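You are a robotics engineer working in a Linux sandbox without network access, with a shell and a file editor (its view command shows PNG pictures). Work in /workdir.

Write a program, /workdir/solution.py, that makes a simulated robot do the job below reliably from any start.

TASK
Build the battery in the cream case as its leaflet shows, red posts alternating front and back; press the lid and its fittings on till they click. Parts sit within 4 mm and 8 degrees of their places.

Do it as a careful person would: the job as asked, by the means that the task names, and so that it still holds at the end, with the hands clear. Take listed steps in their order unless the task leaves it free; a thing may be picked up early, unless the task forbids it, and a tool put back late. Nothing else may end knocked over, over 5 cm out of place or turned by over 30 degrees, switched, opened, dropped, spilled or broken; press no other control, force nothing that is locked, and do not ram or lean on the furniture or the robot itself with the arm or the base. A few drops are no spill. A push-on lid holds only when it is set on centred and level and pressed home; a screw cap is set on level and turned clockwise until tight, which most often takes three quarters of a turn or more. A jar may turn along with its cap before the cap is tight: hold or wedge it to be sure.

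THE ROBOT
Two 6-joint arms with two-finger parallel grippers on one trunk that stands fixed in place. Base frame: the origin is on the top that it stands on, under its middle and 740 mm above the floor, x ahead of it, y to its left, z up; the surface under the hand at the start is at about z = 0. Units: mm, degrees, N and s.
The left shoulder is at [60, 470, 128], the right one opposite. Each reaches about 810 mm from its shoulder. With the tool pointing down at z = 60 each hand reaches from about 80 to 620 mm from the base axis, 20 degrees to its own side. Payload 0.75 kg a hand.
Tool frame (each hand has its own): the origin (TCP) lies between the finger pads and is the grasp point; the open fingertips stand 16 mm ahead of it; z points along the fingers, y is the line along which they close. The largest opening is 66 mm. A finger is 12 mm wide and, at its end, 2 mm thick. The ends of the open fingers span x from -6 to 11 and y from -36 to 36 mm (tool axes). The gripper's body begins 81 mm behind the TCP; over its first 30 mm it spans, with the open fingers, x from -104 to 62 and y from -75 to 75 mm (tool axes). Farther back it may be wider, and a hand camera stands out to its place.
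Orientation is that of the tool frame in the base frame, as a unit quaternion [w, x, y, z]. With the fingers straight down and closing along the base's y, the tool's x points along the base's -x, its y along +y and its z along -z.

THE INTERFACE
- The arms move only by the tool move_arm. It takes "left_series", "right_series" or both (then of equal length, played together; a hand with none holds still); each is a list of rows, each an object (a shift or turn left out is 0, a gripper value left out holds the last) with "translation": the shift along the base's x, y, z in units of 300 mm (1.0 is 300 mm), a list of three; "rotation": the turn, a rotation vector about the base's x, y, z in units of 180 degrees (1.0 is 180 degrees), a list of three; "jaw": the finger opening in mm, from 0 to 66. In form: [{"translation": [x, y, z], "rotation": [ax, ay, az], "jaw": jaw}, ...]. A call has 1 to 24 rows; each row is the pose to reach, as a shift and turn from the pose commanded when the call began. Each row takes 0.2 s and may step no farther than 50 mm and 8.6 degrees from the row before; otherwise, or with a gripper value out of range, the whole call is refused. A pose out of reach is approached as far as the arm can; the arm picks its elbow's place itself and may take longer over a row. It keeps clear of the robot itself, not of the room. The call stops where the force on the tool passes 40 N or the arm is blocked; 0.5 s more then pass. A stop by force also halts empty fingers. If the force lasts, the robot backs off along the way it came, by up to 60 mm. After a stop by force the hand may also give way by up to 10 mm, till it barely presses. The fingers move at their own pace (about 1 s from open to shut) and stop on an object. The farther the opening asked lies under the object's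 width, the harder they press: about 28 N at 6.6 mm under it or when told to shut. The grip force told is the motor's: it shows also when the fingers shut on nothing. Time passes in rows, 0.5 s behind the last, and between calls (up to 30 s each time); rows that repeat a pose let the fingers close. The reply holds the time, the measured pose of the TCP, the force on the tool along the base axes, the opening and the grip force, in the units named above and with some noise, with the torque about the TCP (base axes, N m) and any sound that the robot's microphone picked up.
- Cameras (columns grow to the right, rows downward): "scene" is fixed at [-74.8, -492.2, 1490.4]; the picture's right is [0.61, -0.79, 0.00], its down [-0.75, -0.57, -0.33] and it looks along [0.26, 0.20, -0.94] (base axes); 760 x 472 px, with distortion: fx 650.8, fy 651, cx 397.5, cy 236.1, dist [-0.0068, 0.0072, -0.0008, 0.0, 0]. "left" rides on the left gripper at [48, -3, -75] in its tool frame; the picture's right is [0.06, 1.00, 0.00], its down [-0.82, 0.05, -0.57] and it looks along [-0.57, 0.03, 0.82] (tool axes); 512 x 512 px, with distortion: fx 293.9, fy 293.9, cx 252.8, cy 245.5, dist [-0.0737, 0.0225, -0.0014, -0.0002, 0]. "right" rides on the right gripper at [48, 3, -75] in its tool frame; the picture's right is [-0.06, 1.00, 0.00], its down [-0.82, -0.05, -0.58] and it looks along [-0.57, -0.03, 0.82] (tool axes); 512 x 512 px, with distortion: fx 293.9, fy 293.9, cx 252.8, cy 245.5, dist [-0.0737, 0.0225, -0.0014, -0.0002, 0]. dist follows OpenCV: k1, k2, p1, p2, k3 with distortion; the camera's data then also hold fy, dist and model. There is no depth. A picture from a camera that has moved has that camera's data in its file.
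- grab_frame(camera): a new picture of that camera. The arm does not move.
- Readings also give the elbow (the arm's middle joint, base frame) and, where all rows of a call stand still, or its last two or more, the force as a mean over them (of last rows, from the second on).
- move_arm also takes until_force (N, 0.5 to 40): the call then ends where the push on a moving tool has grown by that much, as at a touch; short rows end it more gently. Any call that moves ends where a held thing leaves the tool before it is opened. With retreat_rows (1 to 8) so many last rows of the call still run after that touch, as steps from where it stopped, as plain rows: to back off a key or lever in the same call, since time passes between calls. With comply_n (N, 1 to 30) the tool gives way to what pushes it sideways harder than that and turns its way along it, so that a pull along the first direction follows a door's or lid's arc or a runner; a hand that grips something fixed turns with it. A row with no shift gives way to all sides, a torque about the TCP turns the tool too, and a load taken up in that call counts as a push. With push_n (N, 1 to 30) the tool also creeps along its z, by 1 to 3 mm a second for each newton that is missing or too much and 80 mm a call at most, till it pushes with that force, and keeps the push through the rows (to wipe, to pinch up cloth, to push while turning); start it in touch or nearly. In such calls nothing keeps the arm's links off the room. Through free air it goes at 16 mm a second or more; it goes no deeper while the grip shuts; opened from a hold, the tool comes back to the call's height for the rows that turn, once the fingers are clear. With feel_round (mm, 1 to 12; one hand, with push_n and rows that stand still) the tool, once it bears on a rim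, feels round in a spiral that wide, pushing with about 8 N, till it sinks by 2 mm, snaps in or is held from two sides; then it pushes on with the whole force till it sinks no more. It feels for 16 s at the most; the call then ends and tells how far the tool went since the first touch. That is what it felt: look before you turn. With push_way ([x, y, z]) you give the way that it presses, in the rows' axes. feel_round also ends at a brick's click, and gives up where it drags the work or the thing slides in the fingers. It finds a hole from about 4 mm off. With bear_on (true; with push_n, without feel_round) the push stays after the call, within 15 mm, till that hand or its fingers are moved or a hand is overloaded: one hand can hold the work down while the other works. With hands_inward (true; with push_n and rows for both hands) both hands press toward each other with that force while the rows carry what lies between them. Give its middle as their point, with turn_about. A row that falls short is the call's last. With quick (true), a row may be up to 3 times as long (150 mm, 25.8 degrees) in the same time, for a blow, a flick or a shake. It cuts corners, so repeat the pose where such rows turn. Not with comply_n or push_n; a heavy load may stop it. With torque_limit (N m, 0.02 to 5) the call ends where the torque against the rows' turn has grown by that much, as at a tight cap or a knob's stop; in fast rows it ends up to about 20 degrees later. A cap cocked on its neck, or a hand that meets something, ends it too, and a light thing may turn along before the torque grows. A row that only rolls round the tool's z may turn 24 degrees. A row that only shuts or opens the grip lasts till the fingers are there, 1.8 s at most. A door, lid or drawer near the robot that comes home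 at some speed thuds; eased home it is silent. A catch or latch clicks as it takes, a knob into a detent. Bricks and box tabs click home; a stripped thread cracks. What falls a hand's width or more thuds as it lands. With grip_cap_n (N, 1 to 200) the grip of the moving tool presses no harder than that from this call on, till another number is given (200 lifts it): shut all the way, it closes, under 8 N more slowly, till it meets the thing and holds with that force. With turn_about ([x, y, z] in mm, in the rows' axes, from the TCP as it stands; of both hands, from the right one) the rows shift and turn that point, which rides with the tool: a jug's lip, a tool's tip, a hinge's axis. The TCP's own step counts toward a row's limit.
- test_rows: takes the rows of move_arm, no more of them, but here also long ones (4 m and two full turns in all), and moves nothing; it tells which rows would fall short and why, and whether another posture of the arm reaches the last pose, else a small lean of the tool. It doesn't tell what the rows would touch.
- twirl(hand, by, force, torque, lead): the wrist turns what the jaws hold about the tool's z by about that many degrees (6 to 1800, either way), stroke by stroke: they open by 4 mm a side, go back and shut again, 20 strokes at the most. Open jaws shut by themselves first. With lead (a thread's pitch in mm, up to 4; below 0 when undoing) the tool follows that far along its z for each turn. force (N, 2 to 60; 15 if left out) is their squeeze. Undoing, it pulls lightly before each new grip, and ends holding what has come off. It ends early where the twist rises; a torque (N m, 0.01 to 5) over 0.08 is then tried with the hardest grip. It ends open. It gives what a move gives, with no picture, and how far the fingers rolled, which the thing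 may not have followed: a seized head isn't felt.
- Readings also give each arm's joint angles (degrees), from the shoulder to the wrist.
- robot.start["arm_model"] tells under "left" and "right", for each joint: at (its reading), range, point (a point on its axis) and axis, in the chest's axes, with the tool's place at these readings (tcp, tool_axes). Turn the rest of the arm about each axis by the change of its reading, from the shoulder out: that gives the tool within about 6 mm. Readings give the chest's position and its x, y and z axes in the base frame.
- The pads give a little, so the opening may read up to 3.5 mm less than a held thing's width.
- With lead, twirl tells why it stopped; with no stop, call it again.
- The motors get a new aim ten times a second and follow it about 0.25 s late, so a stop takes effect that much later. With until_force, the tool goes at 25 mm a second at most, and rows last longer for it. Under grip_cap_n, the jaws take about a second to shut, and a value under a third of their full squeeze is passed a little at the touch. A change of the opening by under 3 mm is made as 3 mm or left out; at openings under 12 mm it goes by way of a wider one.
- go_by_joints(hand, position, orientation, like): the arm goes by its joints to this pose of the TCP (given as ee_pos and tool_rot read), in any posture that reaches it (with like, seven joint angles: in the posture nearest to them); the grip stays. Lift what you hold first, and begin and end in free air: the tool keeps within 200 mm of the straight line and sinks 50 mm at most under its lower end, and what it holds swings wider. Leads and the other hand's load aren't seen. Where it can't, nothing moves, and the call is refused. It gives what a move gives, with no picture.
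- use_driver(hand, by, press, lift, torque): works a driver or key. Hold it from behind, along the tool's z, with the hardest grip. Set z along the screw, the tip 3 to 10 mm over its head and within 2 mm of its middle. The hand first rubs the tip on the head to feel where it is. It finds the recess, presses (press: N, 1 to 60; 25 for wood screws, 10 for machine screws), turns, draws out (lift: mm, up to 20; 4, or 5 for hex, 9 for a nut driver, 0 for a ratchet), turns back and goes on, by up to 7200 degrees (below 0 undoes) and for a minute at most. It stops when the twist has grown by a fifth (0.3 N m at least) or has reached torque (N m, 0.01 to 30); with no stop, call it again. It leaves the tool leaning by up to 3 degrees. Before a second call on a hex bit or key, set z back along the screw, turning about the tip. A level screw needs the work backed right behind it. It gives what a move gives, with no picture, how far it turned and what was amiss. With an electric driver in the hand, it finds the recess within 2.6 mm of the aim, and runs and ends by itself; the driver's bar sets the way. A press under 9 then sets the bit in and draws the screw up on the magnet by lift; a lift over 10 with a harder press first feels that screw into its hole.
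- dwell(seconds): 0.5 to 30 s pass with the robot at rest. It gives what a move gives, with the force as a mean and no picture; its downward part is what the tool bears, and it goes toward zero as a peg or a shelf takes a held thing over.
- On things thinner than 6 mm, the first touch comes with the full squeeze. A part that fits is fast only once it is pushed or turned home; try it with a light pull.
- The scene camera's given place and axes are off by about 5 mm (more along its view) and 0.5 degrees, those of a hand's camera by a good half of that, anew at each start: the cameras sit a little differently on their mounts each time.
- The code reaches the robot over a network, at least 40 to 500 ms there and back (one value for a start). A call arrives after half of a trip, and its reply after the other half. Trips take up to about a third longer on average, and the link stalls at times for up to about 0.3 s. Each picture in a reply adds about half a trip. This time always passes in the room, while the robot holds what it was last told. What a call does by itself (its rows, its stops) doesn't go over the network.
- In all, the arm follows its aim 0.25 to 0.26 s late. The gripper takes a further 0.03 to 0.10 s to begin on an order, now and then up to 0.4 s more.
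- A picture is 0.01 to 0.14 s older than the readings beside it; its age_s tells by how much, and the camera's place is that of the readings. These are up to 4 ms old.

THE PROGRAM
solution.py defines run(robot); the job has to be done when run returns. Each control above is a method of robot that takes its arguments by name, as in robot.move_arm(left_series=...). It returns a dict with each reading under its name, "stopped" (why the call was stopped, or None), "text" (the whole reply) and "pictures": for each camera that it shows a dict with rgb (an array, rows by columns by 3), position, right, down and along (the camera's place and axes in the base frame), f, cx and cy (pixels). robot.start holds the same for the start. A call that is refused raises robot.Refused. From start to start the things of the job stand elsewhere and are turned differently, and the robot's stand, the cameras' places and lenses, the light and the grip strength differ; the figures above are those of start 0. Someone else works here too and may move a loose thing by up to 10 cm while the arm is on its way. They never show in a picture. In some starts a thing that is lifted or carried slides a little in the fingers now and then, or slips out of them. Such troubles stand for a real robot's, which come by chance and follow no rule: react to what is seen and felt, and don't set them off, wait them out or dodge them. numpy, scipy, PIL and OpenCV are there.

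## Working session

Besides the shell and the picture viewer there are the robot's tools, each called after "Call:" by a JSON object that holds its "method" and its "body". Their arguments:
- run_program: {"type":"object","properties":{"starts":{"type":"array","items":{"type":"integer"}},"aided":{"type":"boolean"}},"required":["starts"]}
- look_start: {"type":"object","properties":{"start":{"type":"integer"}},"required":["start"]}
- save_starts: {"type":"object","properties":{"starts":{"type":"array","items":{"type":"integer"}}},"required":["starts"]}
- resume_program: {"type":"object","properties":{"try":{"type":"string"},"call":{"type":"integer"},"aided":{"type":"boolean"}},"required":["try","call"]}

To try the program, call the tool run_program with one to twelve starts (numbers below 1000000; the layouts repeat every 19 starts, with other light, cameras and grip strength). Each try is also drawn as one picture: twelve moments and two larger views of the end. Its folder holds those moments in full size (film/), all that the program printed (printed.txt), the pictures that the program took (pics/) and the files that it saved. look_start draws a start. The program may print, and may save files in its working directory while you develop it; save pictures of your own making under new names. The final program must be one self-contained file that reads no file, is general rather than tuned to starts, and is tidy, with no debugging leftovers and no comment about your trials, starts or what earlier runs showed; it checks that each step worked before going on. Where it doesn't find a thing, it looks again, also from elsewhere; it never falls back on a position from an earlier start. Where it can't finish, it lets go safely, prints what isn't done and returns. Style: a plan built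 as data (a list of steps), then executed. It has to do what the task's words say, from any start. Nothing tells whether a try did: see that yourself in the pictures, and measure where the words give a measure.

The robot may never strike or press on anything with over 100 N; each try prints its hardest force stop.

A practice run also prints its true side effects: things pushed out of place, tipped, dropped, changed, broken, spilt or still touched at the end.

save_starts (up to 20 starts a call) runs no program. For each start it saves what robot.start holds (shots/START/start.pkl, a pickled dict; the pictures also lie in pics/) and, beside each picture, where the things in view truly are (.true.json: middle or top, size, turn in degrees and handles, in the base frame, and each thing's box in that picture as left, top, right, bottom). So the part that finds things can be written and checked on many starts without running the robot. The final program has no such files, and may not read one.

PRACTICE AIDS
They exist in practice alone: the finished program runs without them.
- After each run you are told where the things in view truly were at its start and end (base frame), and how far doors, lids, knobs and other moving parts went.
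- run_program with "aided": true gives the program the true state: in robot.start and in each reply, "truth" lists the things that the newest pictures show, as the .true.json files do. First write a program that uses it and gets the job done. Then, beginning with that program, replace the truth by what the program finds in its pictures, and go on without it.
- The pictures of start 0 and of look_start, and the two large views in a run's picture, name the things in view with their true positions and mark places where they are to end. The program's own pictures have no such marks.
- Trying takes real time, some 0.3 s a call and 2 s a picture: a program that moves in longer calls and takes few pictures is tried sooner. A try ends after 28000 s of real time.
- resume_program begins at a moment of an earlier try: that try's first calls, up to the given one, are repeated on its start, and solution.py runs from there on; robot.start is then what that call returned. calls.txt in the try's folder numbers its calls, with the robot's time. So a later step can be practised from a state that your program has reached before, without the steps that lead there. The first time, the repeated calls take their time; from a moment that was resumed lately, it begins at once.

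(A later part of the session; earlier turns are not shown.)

```bash
cd /workdir/dev/parts; cat p5*.py p6_*.py p6a*.py
```

```text
# ---------------------------------------------------------------- grips and the room they need

class Grip:
    """A way to hold a part: the turns of the hand, the place of the pads' middle, the fingertips' lowest height,
    the width held and how much wider the fingers open for it. The hand may lean along the part, roll across
    it and slide along it."""

    def __init__(self, yaws, pads, tips, width, extra, lean=40, rolls=(0,), slides=(0,)):
        self.width, self.opening, self.holds = width, min(width + extra, 66), []
        for lean, roll, slide, yaw in itertools.product(range(-lean, lean + 1, 10), rolls, slides, yaws):
            R = pointing(yaw, lean) @ rx(np.radians(roll))
            reach = (pads[2] - tips - abs(R[2, :2]) @ (5.75, self.opening / 2 + 2)) / -R[2, 2]
            if reach > 2:
                cost = (lean / 20) ** 2 + abs(roll) / 7 + abs(slide) / 15
                self.holds.append((pose(R, np.add(pads, (slide, 0, 0)) - R @ (2.7, 0, 16 - reach)), cost))


class Kind:
    """A sort of part: its shape and colours, the turns that leave it alike, how it is held, a red mark that
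    tells its ends apart, and the poses other than standing in which it may come to rest."""

    def __init__(self, shape, colours, turns, grips, spare_grips=(), load=0., mark=None, falls=()):
        self.shape, self.colours, self.turns, self.mark, self.load = shape, colours, turns, mark, load
        self.grips, self.spare_grips, self.falls = list(grips), list(spare_grips), list(falls)
        self.points = shape.edge_points(np.array([0, 0, 1e3]))[::4, :3]
        self.middle = np.array([0, 0, self.points[:, 2].max() / 2])
        self.span = np.linalg.norm(self.points, axis=1).max()
        self.round = len(turns) > 2


def lying(axis, degrees, height, middle):
    """A part turned over, with a point of its upright axis at a height above the table."""
    R = axis(np.radians(degrees))
    return pose(R, (0, 0, height) - R @ (0, 0, middle))


ALL_ROUND = range(0, 360, 30)
METAL = ('lead', 'dark')
KINDS = {
    'case': Kind(case_shape(), METAL + ('cream', 'blue', 'red'), (0,), []),
    'lid': Kind(lid_shape(), ('blue', 'dark', 'red'), (0,), [Grip((0, 180), (-4, 9, 34.5), 29.5, 26, 12, 20)],
                load=.4, mark=(-70, -POST_Y - 11.5, 27)),
    'pack': Kind(pack_shape(), METAL + ('red', 'cream'), (0,), [Grip((0, 180), (0, 0, 97.5), 91.5, 52, 14, 20)],
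                 [Grip((90, 270), (0, 0, 61), 50, 23, 22)], load=1., mark=(0, -POST_Y, 81),
                 falls=[lying(ry, tilt, height, 52) for tilt, height in ((90, 13), (-90, 13), (79, 25), (-79, 25))]),
    'strip': Kind(strip_shape(), ('yellow',), (0, 180), [Grip((0, 180), (0, 0, 15.5), 10.5, 18, 13)],
                  [Grip((0, 180), (0, 0, 15), 9, 18, 9, slides=(-25, 0, 25)),
                   Grip((0, 180), (0, 0, 14), 2.5, 21, 9, 20, (-28, 28), (-25, 0, 25))]),
    'eye': Kind(eye_shape(), ('green',), ALL_ROUND, [Grip(ALL_ROUND, (0, 0, 13), 9, 16.6, 13, 30)],
                [Grip(ALL_ROUND, (0, 0, 12), 5, 16.6, 9, 50)]),
    'red cap': Kind(cap_shape(RED), ('red',), ALL_ROUND, [Grip(ALL_ROUND, (0, 0, 16), 9, 24, 13)],
                    [Grip(ALL_ROUND, (0, 0, 17), 10, 24, 9, 50)]),
    'black cap': Kind(cap_shape(-BRIGHT), METAL, ALL_ROUND, [Grip(ALL_ROUND, (0, 0, 16), 9, 24, 13)],
                      [Grip(ALL_ROUND, (0, 0, 17), 10, 24, 9, 50)]),
    'link': Kind(link_shape(), METAL, (0, 180), [Grip((0, 180), (0, 0, 7), 2.5, 17, 13)],
                 [Grip((90, 270), (0, 0, 7), 2.5, 46, 11), Grip((0, 180), (0, 0, 7.5), 2.5, 17, 8, slides=(-14, 0, 14)),
                  Grip((0, 180), (0, 0, 9), 2, 18, 8, 20, (-14, 14), (-14, 0, 14))]),
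    'pillar': Kind(pillar_shape(), METAL, ALL_ROUND, [Grip(ALL_ROUND, (0, 0, 29), 21, 15, 14)],
                   [Grip(ALL_ROUND, (0, 0, 31), 24, 15, 9, 50)]),
}

# The gripper's rail, motor, cameras and wrist as boxes in the tool's frame.
HAND_BODY = [((-18, -75, -100), (20, 75, -70)), ((-35, -40, -105), (35, 40, -90)), ((42, -9, -95), (62, 9, -73)),
             ((-112, -25, -140), (-60, 25, -93)), ((-40, -30, -215), (25, 30, -105))]


def hand_points(width):
    """Points on the gripper, each with the room it is to keep."""
    points = []
    for z in (16, 11, 6, 0, -8, -17, -27, -38, -50, -62):
        x0, x1, y0, y1 = (np.interp(-z, -np.array(FINGER)[:, 0], column) for column in np.array(FINGER)[:, 1:].T)
        points += [(x, side * (width / 2 + y), z, np.interp(-z, (-16, 20), (1, 3)))
                   for side in (-1, 1) for x in np.linspace(x0, x1, 3 if z > -20 else 4) for y in (y0, y1)]
    for low, high in HAND_BODY:
        axes = [np.linspace(a, b, int((b - a) / 22) + 2) for a, b in zip(low, high)]
        grid = np.stack(np.meshgrid(*axes), -1).reshape(-1, 3)
        points += [(*p, 7) for p in grid[((grid == low) | (grid == high)).any(1)]]
    return np.array(points)


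OPEN_HAND = hand_points(66)


def room(points, T, obstacles):
    """What is left at each point, moved by T, of the room it is to keep; 20 mm count as plenty."""
    world = apply(T, points[:, :3])
    low, high = world.min(0) - 30, world.max(0) + 30
    left = np.full(len(points), 20.)
    for shape, where, span in obstacles:
        if (where[:3, 3] > low - span).all() and (where[:3, 3] < high + span).all():
            near = np.linalg.norm(world - where[:3, 3], axis=1) < span + 30
            if near.any():
                left[near] = np.minimum(left[near], shape.distance(apply(inv(where), world[near])) - points[near, 3])
    return left


def strain(arm, T):
    """0 for an easy posture, growing toward the ends of the joints' ranges, and infinite beyond them."""
    q = arm.model.joints(T)
    spare = np.degrees(np.minimum(q - LOWEST, HIGHEST - q))
    if spare.min() < 0 or arm.elbow_room(q) < 5 or apart(arm.model.tool(q), T)[0] > 1:
        return np.inf
    return ((1 - spare / (10, 10, 25, 10, 15, 12)).clip(0) ** 2).sum() * 3


def backed(T, gap):
    """The pose drawn back from what it grips, as nearly straight up as the fingers' faces allow."""
    way = (0, 0, 1) - T[2, 1] * T[:3, 1]
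    return shifted(T, *way * gap / way[2])


# ---------------------------------------------------------------- what lies on the bench

class Part:
    """A thing of the job: its pose, unless it is lost, and what it is fitted to."""

    def __init__(self, kind):
        self.kind, self.T, self.lost = kind, None, True
        self.on, self.seat = None, None
        self.tried = []

    @property
    def shape(self):
        return KINDS[self.kind].shape

    @property
    def solid(self):
        return self.shape, self.T, KINDS[self.kind].span

    @property
    def middle(self):
        return apply(self.T, KINDS[self.kind].middle)


class Bench:
    """The two arms and all that is known to stand on the bench."""

    def __init__(self, robot, kinds):
        self.left, self.right = Arm(robot, 'left'), Arm(robot, 'right')
        self.parts = [Part(kind) for kind in ['case'] + kinds]
        self.case, self.lid = self.parts[0], self.parts[1 + kinds.index('lid')]
        self.tape, self.spots = np.inf, np.zeros((0, 3))
        self.enclose(place(y=self.right.wall), [(-900, 900, 520)])

    def other(self, arm):
        return self.left if arm is self.right else self.right

    def loose(self, kind=None):
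        return [part for part in self.parts if part.on is None and kind in (None, part.kind)]

    def base(self, step):
        return self.lid if step.on == 'lid' else self.case

    def known(self, but=None):
        return [part for part in self.parts if not part.lost and part is not but]

    def enclose(self, wall, boards):
        """Notes what is fixed: the table, the robot's mast and feet, the wall, and the leaflets, which lean back."""
        table, side, leaflets, lean = Shape(), Shape(), Shape(), np.radians(24)
        table.box(-900, 900, -900, 900, -100, 0)
        table.cylinder(0, 0, 55, 0, 600)
        for x, y, _ in SHOULDER.values():
            table.cylinder(x, y, 100, 0, 20)
            table.cylinder(x, y, 70, 0, 170)
        side.box(-900, 900, -300, 0, 0, 900)
        for y0, y1, x in boards:
            leaflets.box(x * np.cos(lean), x + 200, y0, y1, 0, x * np.sin(lean) + 330)
        self.fixtures = [(table, np.eye(4), 2e3), (side, wall, 2e3), (leaflets, pose(ry(lean)), 2e3)]
        self.right.wall = apply(wall, [(-100, 0, 0), (60, 0, 0)])[:, 1].max()

    def measure(self, chart):
        """Takes from a chart of the whole bench where the mat ends, the tape that bounds this workplace, and bare spots."""
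        seen = chart.count(COLOURS, 0) + .01
        mat = cv2.morphologyEx(np.uint8(chart.count(('mat',), 0) / seen > .2), cv2.MORPH_OPEN, np.ones((4, 4)))
        x, y = chart.floor[0, :, 0], chart.floor[:, 0, 1]
        ends = y[mat.argmax(0)]
        near, far = (np.median(ends[abs(x - at) < 80]) for at in (260, 440))
        slope = np.clip((far - near) / 180, -.08, .08)
        feet = np.maximum(x[-1 - mat[:, ::-1].argmax(1)], 500)
        feet = cv2.morphologyEx(cv2.medianBlur(np.float32(feet), 5), cv2.MORPH_CLOSE, np.ones((91, 1)))
        feet = feet.ravel()[:len(y) // 10 * 10].reshape(-1, 10).min(1) // 6 * 6
        cuts = np.r_[0, np.nonzero(np.diff(feet))[0] + 1, len(feet)]
        self.enclose(place(260, near, 0, np.degrees(slope)), [(y[10 * i], y[10 * j - 1] + 2, feet[i]) for i, j in zip(cuts, cuts[1:])])
        stripe = (chart.count(('yellow',), 0) / seen > .5).mean(1) * (y > 100)
        self.tape = y[stripe.argmax()] if stripe.max() > .15 else np.inf
        mat |= chart.covered([part.solid for part in self.known() if abs(part.T[2, 3]) < 3], 12)
        clear = cv2.distanceTransform(mat, cv2.DIST_L2, 3) * chart.CELL
        self.spots = np.dstack([chart.floor[..., :2], clear])[::8, ::8].reshape(-1, 3)

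    def obstacles(self, but=None):
        return self.fixtures + [part.solid for part in self.known(but)]

    def is_taken(self, kind, T, but=None):
        """Whether a part at T would lie within another."""
        core = apply(T, KINDS[kind].middle + .6 * (KINDS[kind].points - KINDS[kind].middle))
        return any((other.shape.distance(apply(inv(other.T), core)) < 0).mean() > .15 for other in self.known(but))

    def neighbours(self, T, views, but=None):
        """The parts that may hide a thing at T in these views."""
        eyes = np.array([view.T[:3, 3] for view in views])
        rays = (eyes[:, None] + np.linspace(.4, 1, 8)[:, None] * (T[:3, 3] - eyes)[:, None]).reshape(-1, 3)
        return [(other.shape, other.T) for other in self.known(but) if np.linalg.norm((rays - other.T[:3, 3])[:, :2], axis=1).min() < 110]

    def put(self, part, T):
        """Notes a part's pose, and that of all that is fitted to it."""
        part.T, part.lost = twist(untwist(T)), False
        for other in self.parts:
            if other.on is part:
                self.put(other, part.T @ other.seat)

    def lose(self, part):
        part.lost = True
        for other in self.parts:
            if other.on is part:
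                self.lose(other)

    def fit(self, part, T, views, mm, good=.5):
        """The part's best pose within about that many millimetres of T."""
        kind = KINDS[part.kind]
        height, rock = (mm, .7 * mm) if part.kind == 'pack' or tilt_of(T) > 20 else (.6, .5)
        world = carried(spread((mm, mm, height), (rock, rock, 1.5 * mm)), pose(T[:3, :3].T, kind.middle))
        free = np.diag([1, 1, 1, 1, 1, not kind.round])
        return locate(views, part.shape, T, free @ world @ free + spread(.01, .01), self.neighbours(T, views, part), good,
                      widths=(6, 4, 3, 2, 1.5, 1, 1)[2 * (mm < 4):])

    def confirm(self, part, views, mm):
        fit = self.fit(part, part.T, views, mm)
        note('confirm', part.kind, round(fit.score, 2), fit.count, tw(inv(part.T) @ fit.T))
        if fit.score < .38:
            self.lose(part)
            raise Trouble('the %s is not where it was' % part.kind)
        self.put(part, fit.T)


# ---------------------------------------------------------------- finding things in pictures

def level_grid(x0, x1, y0, y1, z, cell):
    """Points of a level plane; rows run along y, columns along x."""
    x, y = np.meshgrid(np.arange(x0, x1, cell), np.arange(y0, y1, cell))
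    return np.stack([x, y, 0 * x + z], -1).astype(np.float32)


def rim_template(yaw, scale, cell):
    half = int(104 / cell)
    x, y, _ = np.moveaxis(level_grid(-half * cell, (half + 1) * cell, -half * cell, (half + 1) * cell, 0, cell) @ rz(np.radians(yaw)), -1, 0) / scale
    across = np.minimum(abs(abs(x)[..., None] - (0, 28, 56, 84)).min(2), abs(abs(y) - 39.5))
    outside = np.maximum(abs(x) - 84, abs(y) - 39.5).clip(0)
    lines = np.exp(-.5 * (np.maximum(across, outside) / 3) ** 2)
    near = outside < 8
    lines = (lines - lines[near].mean()) * near
    return (lines / abs(lines).sum()).astype(np.float32)


def find_case(view, cell=2.5):
    """The open case in one picture, by the bright lines of its rim; either end may be taken for +."""
    x, y, _ = view.on_level([(253, 140)], 92)[0]
    grid = level_grid(x - 260, x + 260, y - 260, y + 260, 92, cell)
    pixels = view.pixels(grid)
    white = np.log(sample(cv2.GaussianBlur(view.rgb.min(2), (0, 0), .8), pixels) + 20)
    ridges = cv2.morphologyEx(white, cv2.MORPH_TOPHAT, cv2.getStructuringElement(cv2.MORPH_ELLIPSE, (5, 5)))
    ridges = (ridges / (ridges + .15) * view.shows(pixels)).astype(np.float32)
    peaks = []
    for yaw in range(0, 180, 4):
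        for scale in (.95, 1, 1.05):
            match = cv2.filter2D(ridges, -1, rim_template(yaw, scale, cell), borderType=cv2.BORDER_CONSTANT)
            peaks.append((match.max(), match.argmax(), yaw, scale))
    best, tried = Fit(np.eye(4), None, 0, 0), []
    doubt = carried(spread((2.5, 2.5, 6), (3, 3, 1.5)), place(z=92))
    for _, index, yaw, scale in sorted(peaks, reverse=True):
        rim = view.T[:3, 3] + (grid.reshape(-1, 3)[index] - view.T[:3, 3]) / scale
        if best.score > .7 or len(tried) == 4:
            break
        if all(np.linalg.norm(rim - other) > 14 for other in tried):
            tried.append(rim)
            fit = locate([view], KINDS['case'].shape, place(*rim - (0, 0, 92), yaw), doubt, good=.72)
            for fit in [fit] + [refine([view], KINDS['case'].shape, fit.T @ place(x), doubt) for x in (-28, 28)]:
                best = fit if fit.evidence > best.evidence and fit.count > 150 else best
    return best


def sight_case(view, guess):
    """The open case near a guess or anywhere else in the picture. A fit that is off by one cell also looks fair."""
    shape, doubt = KINDS['case'].shape, carried(spread(3, 1.2), place(z=92))
    fit = locate([view], shape, guess, doubt, good=.7, searches=1)
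    fit = max([fit] + [refine([view], shape, fit.T @ place(x), doubt) for x in (-28, 28)], key=lambda fit: fit.evidence)
    if fit.score < .78:
        fit = max(fit, find_case(view), key=lambda fit: fit.evidence)
    return fit if fit.T[:3, 0] @ guess[:3, 0] > 0 else Fit(fit.T @ place(yaw=180), fit.covariance, fit.score, fit.count)


def label_side(views, T):
    """Above 0 where the case's blue label and red + are on the side -y of T, below 0 where they are on the other."""
    def patch(xs, zs):
        return np.array([(x, -40.8, z) for x in xs for z in zs])
    patches = patch(range(-40, 41, 5), (24, 30, 36, 57)), patch((-76, -62), (60, 74)), patch(range(-40, 41, 10), (64, 84))
    evidence = 0
    for way, face in ((1, T), (-1, T @ place(yaw=180))):
        found = []
        for view in views:
            eye, pixels = apply(inv(face), view.T[:3, 3]), [view.pixels(apply(face, points)) for points in patches]
            if -eye[1] - 41 > .2 * np.linalg.norm(eye) and view.shows(np.vstack(pixels)).all():
                label, plus, plain = (np.log(sample(view.rgb, at) + 10).mean(0) for at in pixels)
                found.append((label - plain) @ BLUE + (plus - plain) @ RED)
        if found:
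            evidence += way * (max(found) - .18)
    return evidence


# Each colour as its lead in green and in blue over the mat's, in logarithms of the camera's values.
SHADES = {'mat': [(0, 0)], 'wood': [(-.05, -.5), (-.03, -.25)], 'cream': [(-.04, -.045)], 'lead': [(-.065, .055)], 'dark': [],
          'red': [(-.46, -.72), (-.3, -.42)], 'yellow': [(.3, -.85), (.17, -.55)], 'blue': [(-.11, .62), (-.1, .42)],
          'green': [(.3, .13), (.19, .08)]}
COLOURS = list(SHADES)


def chroma(view):
    logs = np.log(cv2.GaussianBlur(view.rgb.astype(np.float32), (0, 0), 1.) + 4)
    return logs @ np.float32([GREEN, BLUE, BRIGHT * .577]).T


def mat_colour(views):
    """The commonest colour of the bench, in the pictures of one camera."""
    grid, found = level_grid(100, 500, -560, 400, 0, 8).reshape(-1, 3), []
    for view in views:
        pixels = view.pixels(grid)
        found.append(sample(chroma(view), pixels)[view.shows(pixels), :2])
    counts, green, blue = np.histogram2d(*np.vstack(found).T, bins=120, range=((-.3, .3), (-.3, .3)))
    i, j = np.unravel_index(cv2.GaussianBlur(counts, (0, 0), 2).argmax(), counts.shape)
    return np.array([green[i], blue[j]]) + .0025


def colour_labels(view, mat):
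    """The index in COLOURS of each pixel; one more than the last where the fingers are."""
    values = chroma(view) - np.float32([*mat, 0])
    shades = [(index, shade) for index, name in enumerate(COLOURS) for shade in SHADES[name]]
    nearest = np.argmin([(values[..., 0] - g) ** 2 + (values[..., 1] - b) ** 2 for _, (g, b) in shades], 0)
    labels = np.uint8([index for index, _ in shades])[nearest]
    light = values[..., 2]
    usual = np.percentile(light[view.masked == 0], 65)
    labels[(light < usual - 1.25) & np.isin(labels, [COLOURS.index(name) for name in ('mat', 'cream', 'lead')])] = COLOURS.index('dark')
    labels[view.masked > 0] = len(COLOURS)
    return labels


class Chart:
    """For each cell of the space over the bench, how many pictures show which colour along a ray through it.
    A cell within a part shows that part's colour from everywhere; one through which the mat is seen is empty."""

    CELL, LAYER = 2., 6.

    def __init__(self, views, mats, x0=-40, x1=640, y0=-760, y1=420):
        self.views, self.origin = views, np.array([x0, y0, self.LAYER / 2])
        blocks = level_grid(x0 + 1.5 * self.CELL, x1, y0 + 1.5 * self.CELL, y1, 0, 4 * self.CELL)
        self.votes = np.zeros((19, 4 * blocks.shape[0], 4 * blocks.shape[1], len(COLOURS)), np.uint8)
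        self.floor = level_grid(x0, x0 + self.CELL * self.votes.shape[2], y0, y0 + self.CELL * self.votes.shape[1], 0, self.CELL)
        one_hot = np.eye(len(COLOURS) + 1, len(COLOURS), dtype=np.uint8)
        for view in views:
            if view.labels is None:
                view.labels = colour_labels(view, mats[view.hand])
            near = np.linalg.norm(blocks - view.T[:3, 3], axis=2) < 540
            left, top, wide, high = cv2.boundingRect(near.astype(np.uint8))
            window = blocks[top:top + high, left:left + wide]
            for layer, votes in enumerate(self.votes if wide else ()):
                pixels = view.pixels(window + (0, 0, (layer + .5) * self.LAYER)).clip(-500, 1000).astype(np.float32)
                seen = cv2.remap(view.labels, cv2.resize(pixels, None, fx=4, fy=4), None, cv2.INTER_NEAREST, borderValue=len(COLOURS))
                votes[4 * top:4 * (top + high), 4 * left:4 * (left + wide)] += one_hot.take(seen, 0)

    def count(self, colours, layers=slice(None)):
        return sum(self.votes[layers, ..., COLOURS.index(name)] for name in colours)

    def share(self, colours):
        """How surely each cell is filled with one of these colours, from 0 to 1."""
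        pro, ground = self.count(colours).astype(np.float32), self.count(('mat', 'wood'))
        return pro / (.7 * pro + 1.2 * ground + .3 * self.count(COLOURS) + .4)

    def cells(self, x, y, z):
        return tuple(np.round((value - origin) / step).astype(int).clip(0, size - 1) for value, origin, step, size
                     in zip((z, y, x), self.origin[::-1], (self.LAYER, self.CELL, self.CELL), self.votes.shape))

    def covered(self, things, margin):
        """The floor's cells under these things, or within a margin of them."""
        mask = np.zeros(self.floor.shape[:2], bool)
        for shape, T, span in things:
            near = np.linalg.norm(self.floor - T[:3, 3], axis=2) < span + margin
            mask[near] |= shape.distance(apply(inv(T), self.floor[near] + (0, 0, 10))) < margin
        return mask

    def candidates(self, kind, rest, free):
        """The poses on the free floor, best first, in which a part resting so would fill cells of its colours,
        with others around."""
        rng, span = np.random.default_rng(0), np.abs(apply(rest, kind.points)).max(0) + 14
        points = rng.uniform(-1, 1, (9000, 3)) * span
        points[:, 2] = (abs(points[:, 2]) // self.LAYER + .5) * self.LAYER
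        points = points[(points[:, 2] > rest[2, 3] * (rest[2, 2] > .9)) & (points[:, 2] < 112)]
        depth = kind.shape.distance(apply(inv(rest), points))
        inside, around = points[(depth < -1) & (depth > -9)], points[(depth > 3) & (depth < 11)]
        share, red = self.share(kind.colours) * free, self.share(('red',))

        def merit(spots, samples):
            def mean(volume, points):
                c, s = np.cos(np.radians(spots[:, 2:])), np.sin(np.radians(spots[:, 2:]))
                x, y, z = points.T
                return volume[self.cells(spots[:, :1] + c * x - s * y, spots[:, 1:2] + s * x + c * y, z)].mean(1)
            mark = 0 if kind.mark is None else .4 * (mean(red, apply(rest, kind.mark + np.outer((-5, 0, 5), (1, 0, 0)))) - .5)
            return mean(share, inside[:samples]) - mean(share, around[:samples]) + mark

        stride = 1 + int(span[:2].max() / 45)
        level = share[self.cells(0, 0, apply(rest, kind.middle)[2])[0]]
        rows, columns = np.nonzero(((level > .45) & (cv2.blur(level, (int(span[:2].max() * 1.2),) * 2) < level - .12))[::stride, ::stride])
        seeds = np.c_[columns, rows] * stride * self.CELL + self.origin[:2]
        period = 1 if kind.round and rest[2, 2] ** 2 > .9 else 360 // len(kind.turns) if rest[2, 2] > .9 else 360
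        yaws = np.arange(0, period, 9)
        scores = np.array([merit(np.c_[seeds, np.full(len(seeds), yaw)], 60) for yaw in yaws])
        while True:
            scores[:, ~free[rows * stride, columns * stride]] = -1
            if not scores.size or scores.max() < .2:
                return
            turn, seed = np.unravel_index(scores.argmax(), scores.shape)
            first = spot = np.r_[seeds[seed], yaws[turn]]
            for scatter in (1, 1, .5, .25):
                spots = spot + rng.standard_normal((120, 3)) * scatter * (2 * stride, 2 * stride, 8 * (period > 1))
                values = merit(spots, 400)
                spot = spots[np.argsort(-values)[:5]].mean(0)
            yield values.max(), place(spot[0], spot[1], 0, spot[2]) @ rest
            for x, y, yaw in (first, spot):
                alike = abs((yaws - yaw + period / 2) % period - period / 2) < 30
                scores[np.ix_(alike, np.hypot(*(seeds - (x, y)).T) < .55 * span[:2].min())] = -1

    def best_views(self, kind, T, count=6, within=1500):
        """The nearest pictures that hold most of a part."""
        points = apply(T, kind.points[::3])
        ranks = [np.linalg.norm(view.T[:3, 3] - points.mean(0)) / (view.shows(view.pixels(points)).mean() + .01) ** 2 for view in self.views]
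        return [self.views[i] for i in np.argsort(ranks)[:count][::-1] if ranks[i] < within]
```

```bash
cd /workdir/dev/parts; cat p7*.py
```

```text
# ---------------------------------------------------------------- picking and seating

HOME = {'left': pose(pointing(-20), (300, 400, 300)), 'right': pose(pointing(15), (330, -400, 270))}
CLEAR_HEIGHT = 165


class Plan:
    """A grip for a part: by which arm, the tool's pose in the part's frame, and what speaks against it."""

    def __init__(self, arm, grip, hold, cost):
        self.arm, self.grip, self.hold, self.cost = arm, grip, hold, cost


class Hands:
    """Moves parts about without touching anything else."""

    def __init__(self, bench):
        self.bench = bench
        self.held = self.plan = self.origin = self.in_hand = None

    def load_of(self, arm):
        return (self.held.kind, self.in_hand) if self.held and self.plan.arm is arm else ()

    def moving_points(self, width, kind=None, in_hand=None):
        points = hand_points(width)
        if kind is not None:
            load = apply(in_hand, KINDS[kind].points)
            points = np.vstack([points, np.c_[load, np.full(len(load), 4)]])
        return points

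    def least_room(self, arm, path, points, obstacles):
        return min(min(room(points, arm.model.tool(q), obstacles).min(), arm.elbow_room(q)) for q in path)

    def is_free(self, arm, path, points, obstacles):
        return self.least_room(arm, path, points, obstacles) > 0

    def travel_height(self, kind=None, in_hand=None):
        return CLEAR_HEIGHT + (16 if kind is None else max(np.linalg.norm(in_hand[:3, 3]) - 25 * (kind == 'pack'), 16))

    def raised(self, arm, T, height):
        """The pose lifted to a height and, where that is out of reach or near a wall, shifted into the arm's easy range."""
        up = shifted(T, z=max(height - T[2, 3], 0))
        outward = (up[:3, 3] - SHOULDER[arm.hand]) * (1, 1, 0)
        radius = np.linalg.norm(outward)
        for far in range(0, 210, 15):
            for turn in (180, 0, 50, -50, 130, -130, 90, -90)[:1 + 7 * bool(far)]:
                goal = shifted(up, *rz(np.radians(turn)) @ outward * far / radius)
                if np.hypot(*(goal[:3, 3] - SHOULDER[arm.hand])[:2]) > 205:
                    q = arm.model.joints(goal)
                    if q[2] > np.radians(57) and arm.elbow_room(q) > 8 and room(OPEN_HAND, goal, self.bench.fixtures).min() > 6:
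                        return goal
        return up

    def travel(self, arm, T, jaw=None):
        """Goes through free air to T: directly, by a higher way or by way of the arm's home."""
        other = self.bench.other(arm)
        if apart(other.tool, HOME[other.hand])[0] > 40:
            self.park(other)
        load = self.load_of(arm)
        points, obstacles = self.moving_points(max(arm.width, jaw or 0), *load), self.bench.obstacles(self.held)
        goal, home = arm.model.joints(T), arm.model.joints(HOME[arm.hand])
        high = [arm.model.joints(self.raised(arm, A, max(arm.tool[2, 3], T[2, 3]) + 50)) for A in (arm.tool, T)]
        middle = [np.r_[(arm.q[0] + goal[0]) / 2, home[1:5], q[5]] for q in (arm.q, goal)]
        best = None
        for stops in ([], high, middle, [high[0], *middle, high[1]], [high[0], np.r_[home[:5], arm.q[5]], np.r_[home[:5], goal[5]], high[1]]):
            stops = [arm.q, *stops, goal]
            path = [q for a, b in zip(stops, stops[1:]) for q in arm.split(a, b)]
            least = self.least_room(arm, path, points, obstacles)
            if best is None or least > best[0]:
                best = least, path
            if least > min(5, self.least_room(arm, [arm.q, goal], points, obstacles) - 1):
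                break
        arrived = best[0] > -4 and arm.follow(best[1], jaw)
        if load:
            self.check_held()
        if not arrived:
            note('  travel', best[0], arm.reply['text'][-300:])
            raise Trouble('no free way for the %s arm' % arm.hand)

    def rise(self, arm):
        """Lifts the hand, and what it holds, straight up and then out of the way."""
        load = self.load_of(arm)
        height = self.travel_height(*load)
        for _ in range(3):
            if arm.tool[2, 3] < height - 15:
                up = shifted(arm.tool, z=min(35, height - arm.tool[2, 3]))
                arm.follow(arm.straight(arm.tool, up, 15) + arm.straight(up, self.raised(arm, up, height)))
            if load:
                self.check_held()
        if arm.tool[2, 3] < height - 30:
            raise Trouble('the %s hand is stuck' % arm.hand)
        if arm.adrift:
            before = arm.tool
            arm.anchor(forward(arm.hand, arm.aim))
            note('  anchor jump', tw(inv(before) @ arm.tool), arm.reply['time'])

    def park(self, arm):
        self.rise(arm)
        points = self.moving_points(arm.width)
        goal = arm.model.joints(HOME[arm.hand])
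        path = arm.split(arm.q, goal)
        if not self.is_free(arm, path, points, self.bench.obstacles()):
            path = arm.split(arm.q, np.r_[goal[:5], arm.q[5]])
            path += arm.split(path[-1], goal)
        arm.follow(path)

    def stance(self, arm, T, width, obstacles):
        """What speaks against having the tool at T: a strained posture or little room."""
        cost = strain(arm, T)
        if np.isfinite(cost):
            points = hand_points(width)
            left = room(points, T, obstacles)
            cost += np.inf if left.min() < 0 else (1 - left[points[:, 2] < -5].min() / 12).clip(0) ** 2 * 2
        return cost + strain(arm, shifted(T, z=35)) / 3 if np.isfinite(cost) else cost

    def way_in(self, arm, T, height, gap=35):
        up = backed(T, gap)
        top = self.raised(arm, up, height)
        return top, arm.straight(top, up, 25), arm.straight(up, T, 12)

    def grips(self, arm, part, grips):
        """All grips that this arm could take of a part where it lies, the best first."""
        obstacles, plans = self.bench.obstacles(part), []
        for grip in grips:
            for hold, cost in grip.holds:
                cost += self.stance(arm, part.T @ hold, grip.opening + 2, obstacles)
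                cost += sum(np.allclose(hold, tried) for tried in part.tried) / 2
                if np.isfinite(cost):
                    plans.append(Plan(arm, grip, hold, cost + .1 * abs(arm.model.joints(part.T @ hold)[5] - arm.q[5])))
        return sorted(plans, key=lambda plan: plan.cost)

    def can_go(self, arm, T, width, kind, in_hand, obstacles, gap=35):
        """Whether the way down to T and back is free, with and without the part."""
        top, upper, lower = self.way_in(arm, T, self.travel_height(kind, in_hand), gap)
        return (np.isfinite(strain(arm, top))
                and self.is_free(arm, lower, hand_points(width), obstacles)
                and self.is_free(arm, [arm.model.joints(top)] + upper, self.moving_points(width, kind, in_hand), obstacles))

    def seatings(self, arm, part, in_hand, width, step):
        """The turns in which a held part could go to its seat, the best first."""
        base, obstacles, found = self.bench.base(step), self.bench.obstacles(part), []
        for turn in KINDS[part.kind].turns:
            seat = step.seat @ place(yaw=turn)
            T = base.T @ seat @ inv(in_hand)
            cost = self.stance(arm, T, width + 7, obstacles) + strain(arm, shifted(T, z=step.depth + 10)) / 3
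            if np.isfinite(cost):
                under_camera = apply(inv(base.T) @ T, (65, 0, 0))
                found.append((cost + max(abs(under_camera[0]) - 70, 0) / 25 + max(abs(under_camera[1]) - 40, 0) / 50, seat))
        return sorted(found, key=lambda item: item[0])

    def plan_for_seat(self, part, step):
        """The best grip by which the right arm can both lift the part and seat it."""
        arm, options = self.bench.right, []
        for plan in self.grips(arm, part, KINDS[part.kind].grips)[:12]:
            for cost, seat in self.seatings(arm, part, inv(plan.hold), plan.grip.width, step)[:1]:
                options.append((plan.cost + cost, plan, seat))
        for _, plan, seat in sorted(options, key=lambda item: item[0]):
            if self.can_go(arm, part.T @ plan.hold, plan.grip.opening, part.kind, inv(plan.hold), self.bench.obstacles(part)):
                return plan
        return None

    def see_held(self, arm, view, mm=.7, degrees=1.):
        """Finds the held part between the fingers anew; it may have slid or turned there."""
        self.check_held()
        kind, guess = KINDS[self.held.kind], arm.tool @ self.in_hand
        pads = adjoint(inv(self.in_hand) @ pose(p=(2.7, 0, 9)))
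        others = self.bench.neighbours(guess, [view], self.held)
        fit = refine([view], kind.shape, guess, pads @ spread(mm, degrees) @ pads.T, others)
        if fit.score < .5:
            wider = locate([view], kind.shape, guess, pads @ spread((4, 1, 4), (2, 7, 2)) @ pads.T, others, good=.55)
            fit = wider if wider.score > fit.score + .08 else fit
        if fit.score > .3:
            self.in_hand = inv(arm.tool) @ fit.T
        self.held.T = arm.tool @ self.in_hand
        return fit

    def landings(self, arm, part, in_hand, width, count=24):
        """Poses on bare mat, within the reach of this arm and the right one, in which the part could be set down."""
        kind, obstacles = KINDS[part.kind], self.bench.obstacles(part)
        radius = np.hypot(*kind.points[:, :2].T).max()
        ring = np.array([(r * np.cos(a), r * np.sin(a), 8, 14) for r in (0, radius) for a in np.arange(0, 6.2, .4)])
        spots = self.bench.spots[(self.bench.spots[:, 2] > radius + 5) & (self.bench.spots[:, 1] < self.bench.tape), :2]
        awkward = np.max([abs(np.hypot(*(spots - SHOULDER[hand][:2]).T) - 350) for hand in (arm.hand, 'right')], 0)
        awkward += .15 * np.hypot(*(spots - part.T[:2, 3]).T)
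        chosen, found, parts = [], [], [other.solid for other in self.bench.known(part)]
        for spot in spots[np.argsort(awkward)]:
            if len(chosen) < count and all(np.hypot(*(spot - other)) > 30 for other in chosen) and room(ring, place(*spot), parts).min() > 0:
                chosen.append(spot)
                poses = [place(*spot, 0, yaw) for yaw in range(0, 360, 30)]
                found += [(self.stance(arm, T @ inv(in_hand), width, obstacles), T) for T in poses]
        return sorted((item for item in found if np.isfinite(item[0])), key=lambda item: item[0])

    def plan_relay(self, part, step, away_from=None):
        """A grip by either arm and a landing where the right arm can take the part, and for a step to its seat."""
        kind, origin, obstacles = KINDS[part.kind], part.T, self.bench.obstacles(part)
        plans = [plan for arm in (self.bench.right, self.bench.left) for plan in self.grips(arm, part, kind.grips + kind.spare_grips)]
        for plan in sorted(plans, key=lambda plan: plan.cost)[:30]:
            def free(T):
                return self.can_go(plan.arm, T @ plan.hold, plan.grip.opening, part.kind, inv(plan.hold), obstacles)
            options = []
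            for cost, T in self.landings(plan.arm, part, inv(plan.hold), plan.grip.opening + 2)[:60] if free(origin) else ():
                part.T = T
                cost += 0 if away_from is None else 1e3 / np.linalg.norm(part.middle - away_from.middle)
                options += [(cost + after.cost, T) for after in self.grips(self.bench.right, part, kind.grips)[:1]]
            for _, part.T in sorted(options, key=lambda item: item[0])[:8]:
                if free(part.T) and (step is None or self.plan_for_seat(part, step)):
                    landing, part.T = part.T, origin
                    return part, plan, landing
            part.T = origin
        return None

    def plan_clearing(self, part, step):
        """A relay of the loose neighbour that keeps the fingers from this part."""
        for other in sorted(self.bench.loose(), key=lambda other: np.inf if other.lost else np.linalg.norm(other.middle - part.middle))[1:5]:
            if other is not self.bench.case and not other.lost:
                other.lost = True
                helps = self.plan_for_seat(part, step) or self.plan_relay(part, step)
                other.lost = False
                relay = helps and self.plan_relay(other, None, part)
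                if relay:
                    return relay
        return None

    def pick(self, part, plan):
        arm, grip = plan.arm, plan.grip
        part.tried.append(plan.hold)
        top, upper, lower = self.way_in(arm, part.T @ plan.hold, self.travel_height())
        self.travel(arm, top, grip.opening)
        if not arm.allows(upper + lower):
            part.tried += [plan.hold] * 9
            raise Trouble('the %s arm cannot get down to the %s' % (arm.hand, part.kind))
        views = []
        for gap in (None, 38, 0):
            T = part.T @ plan.hold
            if gap == 0:
                arm.settle(backed(T, 20), (2.7, 0, 12), within=1.2, turned=1.5, rounds=3)
            if gap is not None and not arm.line(backed(T, gap + 1.5), 30 if gap else 12):
                raise Trouble('something is in the way of the fingers')
            if gap != 0:
                views.append(arm.look())
                self.bench.confirm(part, views, 2 if gap else 5)
        arm.settle(T, (2.7, 0, 12))
        self.bench.confirm(part, [arm.look()], 1.5)
        self.in_hand = inv(arm.tool) @ part.T
        width = arm.jaws(0)
        if not -4 < width - grip.width < 2.5:
            arm.jaws(grip.opening)
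            raise Trouble('the fingers shut to %.0f mm on the %s' % (width, part.kind))
        self.held, self.plan, self.origin, arm.load = part, plan, part.T, KINDS[part.kind].load
        self.in_hand[1, 3] = inv(plan.hold)[1, 3]
        self.rise(arm)
        self.see_held(arm, arm.look(2), 1.2, 2.)

    def check_held(self):
        part, arm = self.held, self.plan.arm
        if arm.width < self.plan.grip.width - 6 or 'left the tool' in arm.reply['text']:
            part.T, part.lost, self.held, arm.load = arm.tool @ self.in_hand, True, None, 0.
            raise Trouble('the %s slipped out of the fingers' % part.kind)

    def release(self, arm, width):
        self.held.T = arm.tool @ self.in_hand
        self.held, arm.load = None, 0.
        arm.jaws(width)
        self.rise(arm)

    def set_down(self, landing):
        arm, part = self.plan.arm, self.held
        self.travel(arm, self.way_in(arm, landing @ inv(self.in_hand), self.travel_height(part.kind, self.in_hand))[0])
        for gap in (15, -1.5):
            self.see_held(arm, arm.look(2))
            arm.line(shifted(landing @ inv(self.in_hand), z=gap), 25 if gap > 0 else 6, free=gap > 0)
        self.release(arm, self.plan.grip.opening)
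        self.bench.confirm(part, [arm.look()], 3)

    def put_back(self):
        """Sets the held part down where it stood or, if that was no firm stand, on a bare spot."""
        arm, width = self.plan.arm, self.plan.grip.opening + 2
        self.rise(arm)
        if tilt_of(self.origin) < 3 and np.isfinite(self.stance(arm, self.origin @ inv(self.in_hand), width, self.bench.obstacles(self.held))):
            return self.set_down(self.origin)
        self.set_down((self.landings(arm, self.held, self.in_hand, width, 8) + [(0, self.origin)])[0][1])
```

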